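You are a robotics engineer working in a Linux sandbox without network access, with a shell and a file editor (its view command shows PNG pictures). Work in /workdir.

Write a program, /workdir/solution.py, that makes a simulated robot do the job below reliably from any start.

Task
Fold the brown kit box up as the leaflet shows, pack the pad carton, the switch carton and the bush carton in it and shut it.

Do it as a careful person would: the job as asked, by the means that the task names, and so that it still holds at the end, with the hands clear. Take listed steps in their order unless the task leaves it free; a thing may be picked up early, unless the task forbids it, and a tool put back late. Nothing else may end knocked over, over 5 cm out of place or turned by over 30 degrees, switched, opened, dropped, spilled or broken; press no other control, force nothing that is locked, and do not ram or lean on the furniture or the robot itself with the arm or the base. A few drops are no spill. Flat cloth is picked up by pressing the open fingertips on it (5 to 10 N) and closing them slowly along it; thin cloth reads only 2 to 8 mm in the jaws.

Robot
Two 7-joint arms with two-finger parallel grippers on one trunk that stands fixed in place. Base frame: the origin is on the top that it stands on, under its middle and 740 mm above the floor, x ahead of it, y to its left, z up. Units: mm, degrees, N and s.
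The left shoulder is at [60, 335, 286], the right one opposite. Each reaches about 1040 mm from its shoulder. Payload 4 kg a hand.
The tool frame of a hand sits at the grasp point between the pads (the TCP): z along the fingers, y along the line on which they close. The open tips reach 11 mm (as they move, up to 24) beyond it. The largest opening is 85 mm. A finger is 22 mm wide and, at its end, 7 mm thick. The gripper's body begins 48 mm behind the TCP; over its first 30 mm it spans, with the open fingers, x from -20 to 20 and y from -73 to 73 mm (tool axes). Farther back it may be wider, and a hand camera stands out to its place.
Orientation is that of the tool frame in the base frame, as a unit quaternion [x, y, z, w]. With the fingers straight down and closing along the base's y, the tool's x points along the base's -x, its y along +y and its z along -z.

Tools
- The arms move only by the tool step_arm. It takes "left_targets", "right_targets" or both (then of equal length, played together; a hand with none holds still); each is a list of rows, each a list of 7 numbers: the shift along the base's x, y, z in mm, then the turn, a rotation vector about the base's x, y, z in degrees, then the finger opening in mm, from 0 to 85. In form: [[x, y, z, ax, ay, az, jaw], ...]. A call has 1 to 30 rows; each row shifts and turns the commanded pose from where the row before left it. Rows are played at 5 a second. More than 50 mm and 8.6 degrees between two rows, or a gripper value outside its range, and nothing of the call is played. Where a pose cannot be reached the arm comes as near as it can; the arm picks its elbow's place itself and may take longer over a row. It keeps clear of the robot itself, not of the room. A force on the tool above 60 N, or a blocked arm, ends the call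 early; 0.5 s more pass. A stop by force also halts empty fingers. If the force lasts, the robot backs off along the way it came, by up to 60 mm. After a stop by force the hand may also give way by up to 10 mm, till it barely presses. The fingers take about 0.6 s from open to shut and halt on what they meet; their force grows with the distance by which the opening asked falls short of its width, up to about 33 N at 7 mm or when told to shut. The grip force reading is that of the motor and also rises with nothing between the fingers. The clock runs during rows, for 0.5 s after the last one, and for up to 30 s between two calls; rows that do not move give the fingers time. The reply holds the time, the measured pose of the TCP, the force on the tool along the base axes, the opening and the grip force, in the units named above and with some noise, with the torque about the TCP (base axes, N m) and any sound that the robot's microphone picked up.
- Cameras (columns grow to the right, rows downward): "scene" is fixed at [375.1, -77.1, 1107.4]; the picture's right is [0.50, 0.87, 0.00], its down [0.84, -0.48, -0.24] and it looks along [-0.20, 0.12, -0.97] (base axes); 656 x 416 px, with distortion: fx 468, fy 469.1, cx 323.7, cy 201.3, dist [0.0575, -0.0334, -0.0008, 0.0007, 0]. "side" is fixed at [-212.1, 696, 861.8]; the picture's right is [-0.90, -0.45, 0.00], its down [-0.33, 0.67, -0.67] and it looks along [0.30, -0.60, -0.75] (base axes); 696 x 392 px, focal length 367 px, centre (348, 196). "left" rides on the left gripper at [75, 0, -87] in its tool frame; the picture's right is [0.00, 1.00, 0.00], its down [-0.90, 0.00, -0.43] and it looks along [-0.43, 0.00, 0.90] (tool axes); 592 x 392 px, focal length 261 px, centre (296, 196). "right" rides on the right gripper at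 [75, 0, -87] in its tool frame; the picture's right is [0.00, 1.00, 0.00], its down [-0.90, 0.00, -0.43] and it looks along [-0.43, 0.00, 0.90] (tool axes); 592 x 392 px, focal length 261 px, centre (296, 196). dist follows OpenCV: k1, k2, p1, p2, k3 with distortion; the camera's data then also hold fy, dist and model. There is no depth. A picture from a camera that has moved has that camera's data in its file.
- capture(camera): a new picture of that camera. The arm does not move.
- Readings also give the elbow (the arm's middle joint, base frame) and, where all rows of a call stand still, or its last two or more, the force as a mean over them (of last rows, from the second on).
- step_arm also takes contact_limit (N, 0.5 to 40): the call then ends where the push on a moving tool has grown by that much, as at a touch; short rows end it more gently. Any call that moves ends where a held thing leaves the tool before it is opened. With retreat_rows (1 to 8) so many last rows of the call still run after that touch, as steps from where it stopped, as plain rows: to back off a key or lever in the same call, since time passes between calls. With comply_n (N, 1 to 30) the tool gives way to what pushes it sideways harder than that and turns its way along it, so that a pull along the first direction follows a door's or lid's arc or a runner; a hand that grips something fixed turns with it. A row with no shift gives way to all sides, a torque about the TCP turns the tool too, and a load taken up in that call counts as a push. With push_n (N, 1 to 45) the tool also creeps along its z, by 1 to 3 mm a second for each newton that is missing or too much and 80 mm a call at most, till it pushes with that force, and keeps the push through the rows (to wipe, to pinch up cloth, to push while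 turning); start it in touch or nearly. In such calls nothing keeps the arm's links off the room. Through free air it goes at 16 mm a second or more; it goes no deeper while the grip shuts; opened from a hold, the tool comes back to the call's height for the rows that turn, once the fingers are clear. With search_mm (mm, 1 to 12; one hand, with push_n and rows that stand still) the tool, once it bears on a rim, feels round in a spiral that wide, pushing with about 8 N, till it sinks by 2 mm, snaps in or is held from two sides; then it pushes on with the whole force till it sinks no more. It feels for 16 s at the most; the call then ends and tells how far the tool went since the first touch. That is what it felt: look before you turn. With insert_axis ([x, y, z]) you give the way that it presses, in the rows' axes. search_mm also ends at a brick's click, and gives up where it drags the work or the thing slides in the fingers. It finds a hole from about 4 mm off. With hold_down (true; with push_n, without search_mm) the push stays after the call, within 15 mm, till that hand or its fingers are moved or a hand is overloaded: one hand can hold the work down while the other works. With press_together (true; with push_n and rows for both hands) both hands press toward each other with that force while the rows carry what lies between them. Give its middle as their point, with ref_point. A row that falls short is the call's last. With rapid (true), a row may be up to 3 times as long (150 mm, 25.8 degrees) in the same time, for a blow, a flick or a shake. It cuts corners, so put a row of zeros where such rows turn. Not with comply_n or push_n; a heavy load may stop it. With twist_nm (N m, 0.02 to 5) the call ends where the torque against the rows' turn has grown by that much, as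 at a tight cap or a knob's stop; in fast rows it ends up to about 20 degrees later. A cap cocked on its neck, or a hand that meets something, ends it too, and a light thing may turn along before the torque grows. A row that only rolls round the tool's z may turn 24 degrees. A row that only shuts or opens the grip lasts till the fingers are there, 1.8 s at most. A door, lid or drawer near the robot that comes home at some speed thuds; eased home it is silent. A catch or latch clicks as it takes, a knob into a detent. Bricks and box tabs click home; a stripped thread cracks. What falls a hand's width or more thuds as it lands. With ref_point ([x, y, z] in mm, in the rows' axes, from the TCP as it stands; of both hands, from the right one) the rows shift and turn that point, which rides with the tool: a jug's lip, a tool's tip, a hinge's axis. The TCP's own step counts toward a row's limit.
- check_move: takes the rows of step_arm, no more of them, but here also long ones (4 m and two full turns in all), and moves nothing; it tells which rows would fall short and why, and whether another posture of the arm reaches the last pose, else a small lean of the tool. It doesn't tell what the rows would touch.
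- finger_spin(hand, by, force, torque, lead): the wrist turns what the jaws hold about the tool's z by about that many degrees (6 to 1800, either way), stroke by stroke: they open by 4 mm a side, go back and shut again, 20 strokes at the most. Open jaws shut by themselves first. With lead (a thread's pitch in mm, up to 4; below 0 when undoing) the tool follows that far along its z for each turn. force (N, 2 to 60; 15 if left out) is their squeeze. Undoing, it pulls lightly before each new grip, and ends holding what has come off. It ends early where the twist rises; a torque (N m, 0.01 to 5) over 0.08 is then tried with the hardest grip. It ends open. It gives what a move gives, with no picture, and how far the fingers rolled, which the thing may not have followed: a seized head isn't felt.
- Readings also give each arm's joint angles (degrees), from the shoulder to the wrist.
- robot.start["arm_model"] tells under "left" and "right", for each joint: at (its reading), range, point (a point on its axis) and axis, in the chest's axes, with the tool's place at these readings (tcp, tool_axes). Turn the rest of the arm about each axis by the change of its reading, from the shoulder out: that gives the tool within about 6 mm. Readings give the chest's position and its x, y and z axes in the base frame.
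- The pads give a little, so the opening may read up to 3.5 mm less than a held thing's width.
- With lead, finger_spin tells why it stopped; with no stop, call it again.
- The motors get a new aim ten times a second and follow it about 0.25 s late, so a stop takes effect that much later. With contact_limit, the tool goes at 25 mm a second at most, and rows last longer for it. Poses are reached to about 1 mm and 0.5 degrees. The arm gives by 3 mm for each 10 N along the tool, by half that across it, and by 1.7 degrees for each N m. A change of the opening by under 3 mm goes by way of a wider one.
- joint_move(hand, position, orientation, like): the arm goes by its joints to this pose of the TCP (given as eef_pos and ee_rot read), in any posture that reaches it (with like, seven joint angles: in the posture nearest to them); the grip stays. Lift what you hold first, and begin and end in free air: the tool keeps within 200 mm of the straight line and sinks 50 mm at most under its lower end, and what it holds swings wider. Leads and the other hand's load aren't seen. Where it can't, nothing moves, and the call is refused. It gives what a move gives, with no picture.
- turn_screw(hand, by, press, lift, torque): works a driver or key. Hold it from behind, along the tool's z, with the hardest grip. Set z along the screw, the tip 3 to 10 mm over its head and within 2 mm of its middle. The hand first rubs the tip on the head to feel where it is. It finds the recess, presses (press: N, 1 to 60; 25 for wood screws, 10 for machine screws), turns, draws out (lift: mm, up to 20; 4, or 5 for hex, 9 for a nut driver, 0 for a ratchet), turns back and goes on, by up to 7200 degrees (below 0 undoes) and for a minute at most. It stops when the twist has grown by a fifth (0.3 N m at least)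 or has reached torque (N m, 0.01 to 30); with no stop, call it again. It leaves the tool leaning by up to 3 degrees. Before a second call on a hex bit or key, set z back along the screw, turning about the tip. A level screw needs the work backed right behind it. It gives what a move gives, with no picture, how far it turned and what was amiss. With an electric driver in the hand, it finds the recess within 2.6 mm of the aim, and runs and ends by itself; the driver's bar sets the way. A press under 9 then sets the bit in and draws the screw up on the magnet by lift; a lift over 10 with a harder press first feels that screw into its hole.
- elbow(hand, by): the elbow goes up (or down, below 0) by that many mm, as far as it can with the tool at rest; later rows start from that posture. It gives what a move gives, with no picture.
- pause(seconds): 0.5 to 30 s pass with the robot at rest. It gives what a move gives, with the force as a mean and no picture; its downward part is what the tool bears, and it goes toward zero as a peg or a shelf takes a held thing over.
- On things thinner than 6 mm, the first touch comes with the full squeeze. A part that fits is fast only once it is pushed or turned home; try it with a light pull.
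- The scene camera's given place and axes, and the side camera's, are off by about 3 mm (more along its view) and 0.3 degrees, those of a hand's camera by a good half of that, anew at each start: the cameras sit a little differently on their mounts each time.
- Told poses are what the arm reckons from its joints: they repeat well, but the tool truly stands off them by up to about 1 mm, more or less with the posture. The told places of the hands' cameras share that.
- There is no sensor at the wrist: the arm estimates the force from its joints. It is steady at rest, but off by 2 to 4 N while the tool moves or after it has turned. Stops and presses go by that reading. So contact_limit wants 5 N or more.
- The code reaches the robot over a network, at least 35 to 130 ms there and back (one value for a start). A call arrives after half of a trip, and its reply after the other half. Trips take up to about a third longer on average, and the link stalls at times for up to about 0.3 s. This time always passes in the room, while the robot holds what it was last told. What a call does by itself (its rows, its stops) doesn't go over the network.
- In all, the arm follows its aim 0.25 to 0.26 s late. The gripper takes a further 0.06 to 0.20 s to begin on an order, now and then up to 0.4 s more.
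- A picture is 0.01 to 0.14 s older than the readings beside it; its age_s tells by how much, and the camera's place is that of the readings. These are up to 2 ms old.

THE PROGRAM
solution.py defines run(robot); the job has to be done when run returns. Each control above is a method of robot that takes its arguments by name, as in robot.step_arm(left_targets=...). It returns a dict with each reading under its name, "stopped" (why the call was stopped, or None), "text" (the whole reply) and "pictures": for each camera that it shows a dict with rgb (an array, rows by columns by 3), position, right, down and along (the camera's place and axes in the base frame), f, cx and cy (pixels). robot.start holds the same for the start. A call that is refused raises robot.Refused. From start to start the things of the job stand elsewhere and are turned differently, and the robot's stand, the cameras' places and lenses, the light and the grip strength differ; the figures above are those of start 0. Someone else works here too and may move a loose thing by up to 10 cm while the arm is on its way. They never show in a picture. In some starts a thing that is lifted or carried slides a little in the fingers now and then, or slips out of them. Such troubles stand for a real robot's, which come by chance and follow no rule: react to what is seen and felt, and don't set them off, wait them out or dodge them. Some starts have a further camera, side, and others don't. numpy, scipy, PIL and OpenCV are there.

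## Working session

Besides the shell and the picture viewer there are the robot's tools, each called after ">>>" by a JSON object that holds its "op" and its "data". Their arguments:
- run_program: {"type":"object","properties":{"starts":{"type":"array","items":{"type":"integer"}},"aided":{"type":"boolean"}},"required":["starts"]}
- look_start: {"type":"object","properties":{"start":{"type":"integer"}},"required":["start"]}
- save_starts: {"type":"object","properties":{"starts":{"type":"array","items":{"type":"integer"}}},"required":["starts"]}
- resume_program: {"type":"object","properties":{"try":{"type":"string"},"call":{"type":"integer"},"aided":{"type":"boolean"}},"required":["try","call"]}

Start 0 reads:
time_s: 0.0
left_eef_pos: [444.6, 116.9, 315.8]
left_ee_rot: [0.001, 1.0, -0.001, 0.0]
left_wrist_force: [0.0, 0.0, 0.0]
left_ft_torque: [0.0, 0.0, 0.0]
left_width: 85.2
left_finger_force: 0.0
left_joint angles: [0.8, 23.3, -42.3, 81.9, 15.6, 80.7, 136.8]
left_elbow: [223.3, 335.0, 673.9]
right_eef_pos: [447.7, -309.0, 304.4]
right_ee_rot: [0.001, 1.0, 0.0, 0.0]
right_wrist_force: [0.0, 0.0, 0.0]
right_ft_torque: [0.0, 0.0, 0.0]
right_width: 85.2
right_finger_force: 0.0
right_joint angles: [-48.1, 37.8, -89.3, 92.3, 37.9, 87.7, 137.2]
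right_elbow: [220.1, -526.1, 622.0]
chest position: [0.1, -0.0, 285.6]
chest axes: [[1.0, 0.0, 0.0], [0.0, 1.0, 0.0], [0.0, 0.0, 1.0]]
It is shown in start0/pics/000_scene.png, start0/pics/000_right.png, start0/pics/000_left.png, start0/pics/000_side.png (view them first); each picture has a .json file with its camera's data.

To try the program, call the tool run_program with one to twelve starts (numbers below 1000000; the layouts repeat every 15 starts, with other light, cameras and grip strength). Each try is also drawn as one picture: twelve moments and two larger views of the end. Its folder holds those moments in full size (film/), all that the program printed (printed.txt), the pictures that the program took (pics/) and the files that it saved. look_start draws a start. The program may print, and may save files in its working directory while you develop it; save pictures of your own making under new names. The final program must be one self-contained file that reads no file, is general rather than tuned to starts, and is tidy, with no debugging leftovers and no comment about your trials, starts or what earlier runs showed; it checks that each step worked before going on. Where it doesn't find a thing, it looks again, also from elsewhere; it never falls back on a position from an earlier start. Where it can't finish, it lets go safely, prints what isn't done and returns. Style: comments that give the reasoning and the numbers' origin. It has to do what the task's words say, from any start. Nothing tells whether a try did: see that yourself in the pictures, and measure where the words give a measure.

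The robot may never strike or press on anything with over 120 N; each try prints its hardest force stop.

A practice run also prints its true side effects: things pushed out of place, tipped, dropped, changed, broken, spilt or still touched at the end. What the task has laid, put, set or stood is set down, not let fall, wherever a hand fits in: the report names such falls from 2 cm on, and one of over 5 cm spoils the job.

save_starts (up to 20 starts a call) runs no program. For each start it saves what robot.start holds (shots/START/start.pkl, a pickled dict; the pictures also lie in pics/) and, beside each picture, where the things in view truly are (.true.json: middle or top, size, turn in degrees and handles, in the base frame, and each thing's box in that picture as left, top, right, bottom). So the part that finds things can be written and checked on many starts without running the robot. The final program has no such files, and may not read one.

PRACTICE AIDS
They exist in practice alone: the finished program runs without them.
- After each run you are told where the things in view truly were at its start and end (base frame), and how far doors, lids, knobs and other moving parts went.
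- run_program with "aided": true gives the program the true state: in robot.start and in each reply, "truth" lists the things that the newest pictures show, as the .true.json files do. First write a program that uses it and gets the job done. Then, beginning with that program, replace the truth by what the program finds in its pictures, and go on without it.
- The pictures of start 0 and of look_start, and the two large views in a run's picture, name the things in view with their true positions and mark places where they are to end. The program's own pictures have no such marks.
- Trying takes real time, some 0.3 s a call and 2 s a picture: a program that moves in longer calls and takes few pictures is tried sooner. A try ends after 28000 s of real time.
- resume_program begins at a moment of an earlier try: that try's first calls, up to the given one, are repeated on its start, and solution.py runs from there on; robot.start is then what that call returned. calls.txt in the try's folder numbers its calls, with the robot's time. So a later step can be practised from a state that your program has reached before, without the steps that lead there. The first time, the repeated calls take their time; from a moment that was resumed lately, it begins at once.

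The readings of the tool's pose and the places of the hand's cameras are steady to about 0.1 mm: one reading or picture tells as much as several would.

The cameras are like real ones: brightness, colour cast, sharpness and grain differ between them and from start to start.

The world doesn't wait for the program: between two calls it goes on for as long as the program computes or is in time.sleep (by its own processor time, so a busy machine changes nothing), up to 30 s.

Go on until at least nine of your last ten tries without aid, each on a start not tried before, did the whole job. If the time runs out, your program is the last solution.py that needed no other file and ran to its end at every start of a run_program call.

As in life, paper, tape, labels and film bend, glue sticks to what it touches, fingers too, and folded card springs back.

```bash
cd /workdir; ls -laR . | head -50; cat start0/pics/*.json; nproc; free -g
```

```text
.:
total 16
drwxr-xr-x  4 agent agent 4096 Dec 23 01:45 .
drwxr-xr-x 22 root  root  4096 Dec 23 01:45 ..
drwxr-xr-x  2 agent agent 4096 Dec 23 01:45 pics
drwxr-xr-x  3 agent agent 4096 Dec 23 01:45 start0

./pics:
total 8
drwxr-xr-x 2 agent agent 4096 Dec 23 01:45 .
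drwxr-xr-x 4 agent agent 4096 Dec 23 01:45 ..

./start0:
total 12
drwxr-xr-x 3 agent agent 4096 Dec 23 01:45 .
drwxr-xr-x 4 agent agent 4096 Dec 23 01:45 ..
drwxr-xr-x 2 agent agent 4096 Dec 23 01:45 pics

./start0/pics:
total 1356
drwxr-xr-x 2 agent agent   4096 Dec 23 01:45 .
drwxr-xr-x 3 agent agent   4096 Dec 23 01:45 ..
-rw-r--r-- 1 agent agent    193 Jan  1  1970 000_left.json
-rw-r--r-- 1 agent agent 275388 Jan  1  1970 000_left.png
-rw-r--r-- 1 agent agent    194 Jan  1  1970 000_right.json
-rw-r--r-- 1 agent agent 269229 Jan  1  1970 000_right.png
-rw-r--r-- 1 agent agent    273 Jan  1  1970 000_scene.json
-rw-r--r-- 1 agent agent 368382 Jan  1  1970 000_scene.png
-rw-r--r-- 1 agent agent    195 Jan  1  1970 000_side.json
-rw-r--r-- 1 agent agent 444566 Jan  1  1970 000_side.png
{"position": [369.4, 116.3, 403.6], "right": [0.0017, 1.0, -0.0015], "down": [0.9028, -0.0009, 0.4301], "along": [0.4301, -0.0021, -0.9028], "f": 260.6, "cx": 296.0, "cy": 196.0, "age_s": 0.03}{"position": [372.1, -309.1, 391.9], "right": [0.0016, 1.0, -0.0002], "down": [0.9026, -0.0012, 0.4306], "along": [0.4306, -0.001, -0.9026], "f": 260.6, "cx": 296.0, "cy": 196.0, "age_s": 0.025}{"position": [375.1, -77.1, 1107.4], "right": [0.4953, 0.8687, 0.0], "down": [0.8444, -0.4815, -0.2351], "along": [-0.2042, 0.1164, -0.972], "f": 468.0, "cx": 323.7, "cy": 201.3, "fy": 469.1, "dist": [0.0575, -0.0334, -0.0008, 0.0007, 0], "model": "radial", "age_s": 0.043}{"position": [-212.1, 696.0, 861.8], "right": [-0.8951, -0.4458, 0.0], "down": [-0.3322, 0.667, -0.6669], "along": [0.2973, -0.597, -0.7451], "f": 367.0, "cx": 348.0, "cy": 196.0, "age_s": 0.047}2
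               total        used        free      shared  buff/cache   available
Mem:               3           0           3           0           0           3
Swap:              0           0           0
```

View /workdir/start0/pics/000_scene.png

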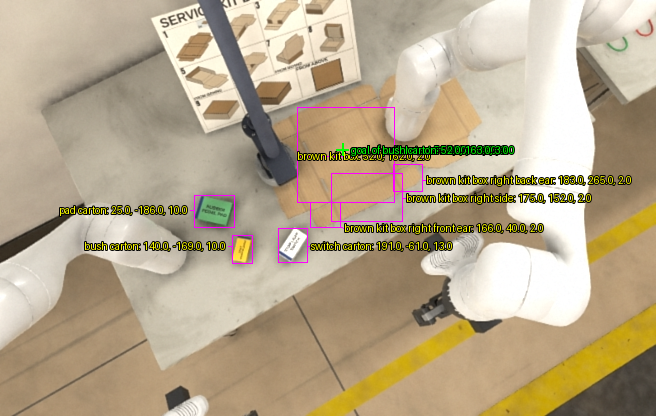

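View /workdir/start0/pics/000_right.png

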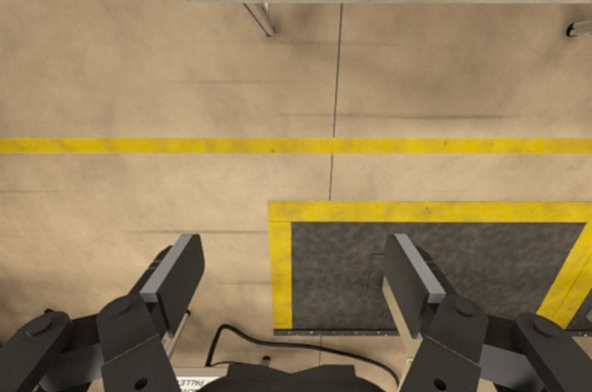

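View /workdir/start0/pics/000_left.png

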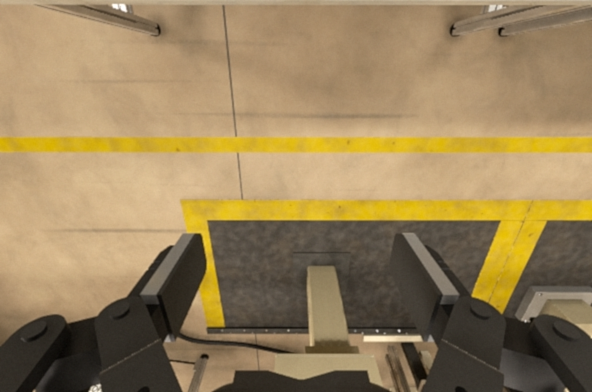

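View /workdir/start0/pics/000_side.png

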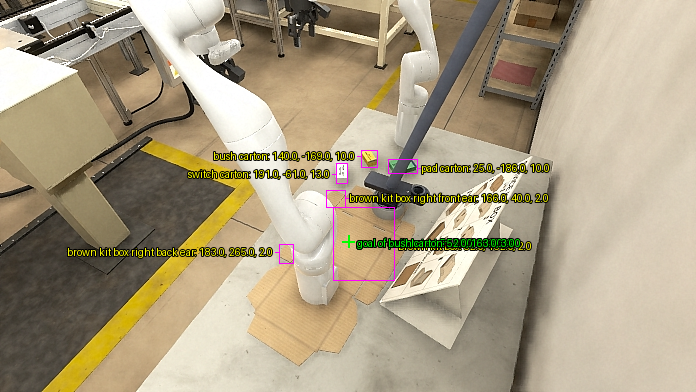

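>>> {"op": "save_starts", "data": {"starts": [0,1,2,3,4,5,6,7,8,9,10,11,12,13,14]}}

```text
shots/0: start.pkl, pics/000_scene.true.json, pics/000_right.true.json, pics/000_left.true.json, pics/000_side.true.json
shots/1: start.pkl, pics/000_scene.true.json, pics/000_right.true.json, pics/000_left.true.json, pics/000_side.true.json
shots/2: start.pkl, pics/000_scene.true.json, pics/000_right.true.json, pics/000_left.true.json, pics/000_side.true.json
shots/3: start.pkl, pics/000_scene.true.json, pics/000_right.true.json, pics/000_left.true.json, pics/000_side.true.json
start 4: the simulator could not run this start; take another
shots/5: start.pkl, pics/000_scene.true.json, pics/000_right.true.json, pics/000_left.true.json, pics/000_side.true.json
shots/6: start.pkl, pics/000_scene.true.json, pics/000_right.true.json, pics/000_left.true.json, pics/000_side.true.json
shots/7: start.pkl, pics/000_scene.true.json, pics/000_right.true.json, pics/000_left.true.json, pics/000_side.true.json
shots/8: start.pkl, pics/000_scene.true.json, pics/000_right.true.json, pics/000_left.true.json, pics/000_side.true.json
shots/9: start.pkl, pics/000_scene.true.json, pics/000_right.true.json, pics/000_left.true.json, pics/000_side.true.json
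shots/10: start.pkl, pics/000_scene.true.json, pics/000_right.true.json, pics/000_left.true.json, pics/000_side.true.json
shots/11: start.pkl, pics/000_scene.true.json, pics/000_right.true.json, pics/000_left.true.json, pics/000_side.true.json
shots/12: start.pkl, pics/000_scene.true.json, pics/000_right.true.json, pics/000_left.true.json, pics/000_side.true.json
shots/13: start.pkl, pics/000_scene.true.json, pics/000_right.true.json, pics/000_left.true.json, pics/000_side.true.json
shots/14: start.pkl, pics/000_scene.true.json, pics/000_right.true.json, pics/000_left.true.json, pics/000_side.true.json
```

```bash
cd /workdir; ls -R shots/0; cat shots/0/pics/000_scene.true.json; echo; cat shots/0/pics/000_side.true.json; python3 -c "
import pickle
s=pickle.load(open('shots/0/start.pkl','rb'))
for k,v in s.items():
    if k!='pictures': print(k,':',v)
"
```

```text
shots/0:
pics
start.pkl

shots/0/pics:
000_left.json
000_left.png
000_left.true.json
000_right.json
000_right.png
000_right.true.json
000_scene.json
000_scene.png
000_scene.true.json
000_side.json
000_side.png
000_side.true.json
{"time_s": 0.0, "things": [{"name": "brown kit box", "centre": [52.0, 162.0, 2.0], "size": [193.0, 173.0, 3.0], "yaw": -4.0, "tilt": 0, "foot_top_z": [0.0, 3.0], "box": [297, 107, 394, 202]}, {"name": "pad carton", "centre": [25.0, -186.0, 10.0], "size": [78.0, 56.0, 19.0], "yaw": 47.0, "tilt": 0, "foot_top_z": [0.0, 19.0], "box": [194, 195, 234, 227]}, {"name": "brown kit box inside", "top": [52.0, 163.0, 3.0], "size": [166.0, 136.0], "yaw": -4.0}, {"name": "switch carton", "centre": [191.0, -61.0, 13.0], "size": [70.0, 36.0, 26.0], "yaw": 117.0, "tilt": 0, "foot_top_z": [0.0, 26.0], "box": [278, 228, 307, 262]}, {"name": "bush carton", "centre": [140.0, -169.0, 10.0], "size": [58.0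, 32.0, 20.0], "yaw": -41.0, "tilt": 0, "foot_top_z": [0.0, 20.0], "box": [232, 235, 252, 263]}, {"name": "brown kit box right side", "centre": [175.0, 152.0, 2.0], "moves": "turns", "axis": [-0.08, -1.0, 0.0], "pivot": [148.0, 154.0, 2.0], "now": 0.0, "shut_open": [90.0, 0.0], "box": [331, 173, 402, 221]}, {"name": "brown kit box right front ear", "centre": [166.0, 40.0, 2.0], "handles": [[160.0, 18.0, 2.0]], "moves": "turns", "axis": [-1.0, 0.08, 0.0], "pivot": [169.0, 69.0, 2.0], "now": -0.0, "shut_open": [90.0, 0.0], "box": [310, 202, 340, 227]}, {"name": "brown kit box right back ear", "centre": [183.0, 265.0, 2.0], "handles": [[180.0, 287.0, 2.0]], "moves": "turns", "axis": [1.0, -0.08, 0.0], "pivot": [181.0, 235.0, 2.0], "now": 0.0, "shut_open": [90.0, 0.0], "box": [393, 164, 422, 191]}]}
{"time_s": 0.0, "things": [{"name": "brown kit box", "centre": [52.0, 162.0, 2.0], "size": [193.0, 173.0, 3.0], "yaw": -4.0, "tilt": 0, "foot_top_z": [0.0, 3.0], "box": [333, 207, 394, 280]}, {"name": "pad carton", "centre": [25.0, -186.0, 10.0], "size": [78.0, 56.0, 19.0], "yaw": 47.0, "tilt": 0, "foot_top_z": [0.0, 19.0], "box": [388, 159, 417, 173]}, {"name": "brown kit box inside", "top": [52.0, 163.0, 3.0], "size": [166.0, 136.0], "yaw": -4.0}, {"name": "switch carton", "centre": [191.0, -61.0, 13.0], "size": [70.0, 36.0, 26.0], "yaw": 117.0, "tilt": 0, "foot_top_z": [0.0, 26.0], "box": [336, 163, 347, 183]}, {"name": "bush carton", "centre": [140.0, -169.0, 10.0], "size": [58.0, 32.0, 20.0], "yaw": -41.0, "tilt": 0, "foot_top_z": [0.0, 20.0], "box": [361, 150, 377, 167]}, {"name": "brown kit box right side", "centre": [175.0, 152.0, 2.0], "moves": "turns", "axis": [-0.08, -1.0, 0.0], "pivot": [148.0, 154.0, 2.0], "now": 0.0, "shut_open": [90.0, 0.0]}, {"name": "brown kit box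 right front ear", "centre": [166.0, 40.0, 2.0], "handles": [[160.0, 18.0, 2.0]], "moves": "turns", "axis": [-1.0, 0.08, 0.0], "pivot": [169.0, 69.0, 2.0], "now": -0.0, "shut_open": [90.0, 0.0], "box": [326, 190, 345, 207]}, {"name": "brown kit box right back ear", "centre": [183.0, 265.0, 2.0], "handles": [[180.0, 287.0, 2.0]], "moves": "turns", "axis": [1.0, -0.08, 0.0], "pivot": [181.0, 235.0, 2.0], "now": 0.0, "shut_open": [90.0, 0.0], "box": [279, 244, 293, 263]}]}stopped : None
text : time_s: 0.0
left_eef_pos: [444.6, 116.9, 315.8]
left_ee_rot: [0.001, 1.0, -0.001, 0.0]
left_wrist_force: [0.0, 0.0, 0.0]
left_ft_torque: [0.0, 0.0, 0.0]
left_width: 85.2
left_finger_force: 0.0
left_joint angles: [0.8, 23.3, -42.3, 81.9, 15.6, 80.7, 136.8]
left_elbow: [223.3, 335.0, 673.9]
right_eef_pos: [447.7, -309.0, 304.4]
right_ee_rot: [0.001, 1.0, 0.0, 0.0]
right_wrist_force: [0.0, 0.0, 0.0]
right_ft_torque: [0.0, 0.0, 0.0]
right_width: 85.2
right_finger_force: 0.0
right_joint angles: [-48.1, 37.8, -89.3, 92.3, 37.9, 87.7, 137.2]
right_elbow: [220.1, -526.1, 622.0]
chest position: [0.1, -0.0, 285.6]
chest axes: [[1.0, 0.0, 0.0], [0.0, 1.0, 0.0], [0.0, 0.0, 1.0]]
time_s : 0.0
left_eef_pos : [444.6, 116.9, 315.8]
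left_ee_rot : [0.001, 1.0, -0.001, 0.0]
left_wrist_force : [0.0, 0.0, 0.0]
left_ft_torque : [0.0, 0.0, 0.0]
left_width : 85.2
left_finger_force : 0.0
left_joint angles : [0.8, 23.3, -42.3, 81.9, 15.6, 80.7, 136.8]
left_elbow : [223.3, 335.0, 673.9]
right_eef_pos : [447.7, -309.0, 304.4]
right_ee_rot : [0.001, 1.0, 0.0, 0.0]
right_wrist_force : [0.0, 0.0, 0.0]
right_ft_torque : [0.0, 0.0, 0.0]
right_width : 85.2
right_finger_force : 0.0
right_joint angles : [-48.1, 37.8, -89.3, 92.3, 37.9, 87.7, 137.2]
right_elbow : [220.1, -526.1, 622.0]
chest position : [0.1, -0.0, 285.6]
chest axes : [[1.0, 0.0, 0.0], [0.0, 1.0, 0.0], [0.0, 0.0, 1.0]]
arm_model : {'left': {'at': [0.79, 23.32, -42.32, 81.86, 15.63, 80.74, 136.81], 'range': [[-175.0, 175.0], [-126.0, 126.0], [-175.0, 175.0], [2.0, 145.0], [-175.0, 175.0], [-117.0, 117.0], [-175.0, 175.0]], 'point': [[60.0, 330.0, -128.3], [60.1, 335.4, 0.0], [143.4, 340.6, 193.2], [222.7, 334.8, 388.1], [368.6, 189.2, 356.5], [444.6, 117.4, 339.6], [444.6, 117.1, 172.1]], 'axis': [[0.0, 0.0, -1.0], [0.0137, 0.9999, 0.0], [0.3959, -0.0054, 0.9183], [0.6283, 0.7309, -0.2665], [0.719, -0.6764, -0.1598], [0.6851, 0.7284, -0.0006], [0.0005, -0.0012, -1.0]], 'slides': [False, False, False, False, False, False, False], 'tcp': [444.6, 116.9, 30.1], 'tool_axes': [[-1.0, 0.0009, -0.0005], [0.0009, 1.0, -0.0012], [0.0005, -0.0012, -1.0]]}, 'right': {'at': [-48.1, 37.8, -89.26, 92.27, 37.87, 87.74, 137.22], 'range': [[-175.0, 175.0], [-126.0, 126.0], [-175.0, 175.0], [2.0, 145.0], [-175.0, 175.0], [-117.0, 117.0], [-175.0, 175.0]], 'point': [[60.0, -330.0, -128.3], [56.0, -333.6, 0.0], [137.4, -433.8, 166.3], [220.2, -526.0, 336.4], [369.9, -381.0, 332.1], [447.6, -309.0, 328.0], [447.6, -309.0, 160.5]], 'axis': [[0.0, 0.0, 1.0], [0.7443, 0.6678, 0.0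], [-0.4093, 0.4562, -0.7901], [-0.518, 0.5967, 0.6129], [-0.7343, -0.6777, 0.0392], [-0.6782, 0.7348, -0.0006], [-0.0006, 0.0003, 1.0]], 'slides': [False, False, False, False, False, False, False], 'tcp': [447.7, -309.0, 18.5], 'tool_axes': [[-1.0, 0.0013, -0.0006], [0.0013, 1.0, -0.0003], [0.0006, -0.0003, -1.0]]}}
```

```bash
cd /workdir; mkdir -p tmp; python3 -c "
import cv2,numpy as np,glob
for cam in ['scene','side']:
    ims=[]
    for i in range(15):
        im=cv2.imread(f'shots/{i}/pics/000_{cam}.png')
        if im is None: continue
        print(i,cam,im.shape)
        im=cv2.resize(im,(656,416))
        cv2.putText(im,str(i),(10,30),0,1,(0,0,255),2)
        ims.append(im)
    while len(ims)%3: ims.append(ims[0]*0)
    cv2.imwrite(f'tmp/all_{cam}.jpg',np.vstack([np.hstack(ims[i:i+3]) for i in range(0,len(ims),3)]))
im=cv2.imread('shots/0/pics/000_scene.png');cv2.imwrite('tmp/s0.png',cv2.resize(im,None,fx=2.5,fy=2.5,interpolation=cv2.INTER_CUBIC))
"; python3 -V; pip list 2>/dev/null
```

```text
0 scene (416, 656, 3)
1 scene (416, 656, 3)
2 scene (416, 656, 3)
3 scene (416, 656, 3)
5 scene (416, 656, 3)
6 scene (416, 656, 3)
7 scene (416, 656, 3)
8 scene (416, 656, 3)
9 scene (416, 656, 3)
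10 scene (416, 656, 3)
11 scene (416, 656, 3)
12 scene (416, 656, 3)
13 scene (416, 656, 3)
14 scene (416, 656, 3)
0 side (392, 696, 3)
1 side (392, 696, 3)
2 side (392, 696, 3)
3 side (392, 696, 3)
5 side (392, 696, 3)
6 side (392, 696, 3)
7 side (392, 696, 3)
8 side (392, 696, 3)
9 side (392, 696, 3)
10 side (392, 696, 3)
11 side (392, 696, 3)
12 side (392, 696, 3)
13 side (392, 696, 3)
14 side (392, 696, 3)
Python 3.13.15[ WARN:0@0.071] global loadsave.cpp:275 findDecoder imread_('shots/4/pics/000_scene.png'): can't open/read file: check file path/integrity
[ WARN:0@0.300] global loadsave.cpp:275 findDecoder imread_('shots/4/pics/000_side.png'): can't open/read file: check file path/integrity
```

View /workdir/tmp/all_scene.jpg

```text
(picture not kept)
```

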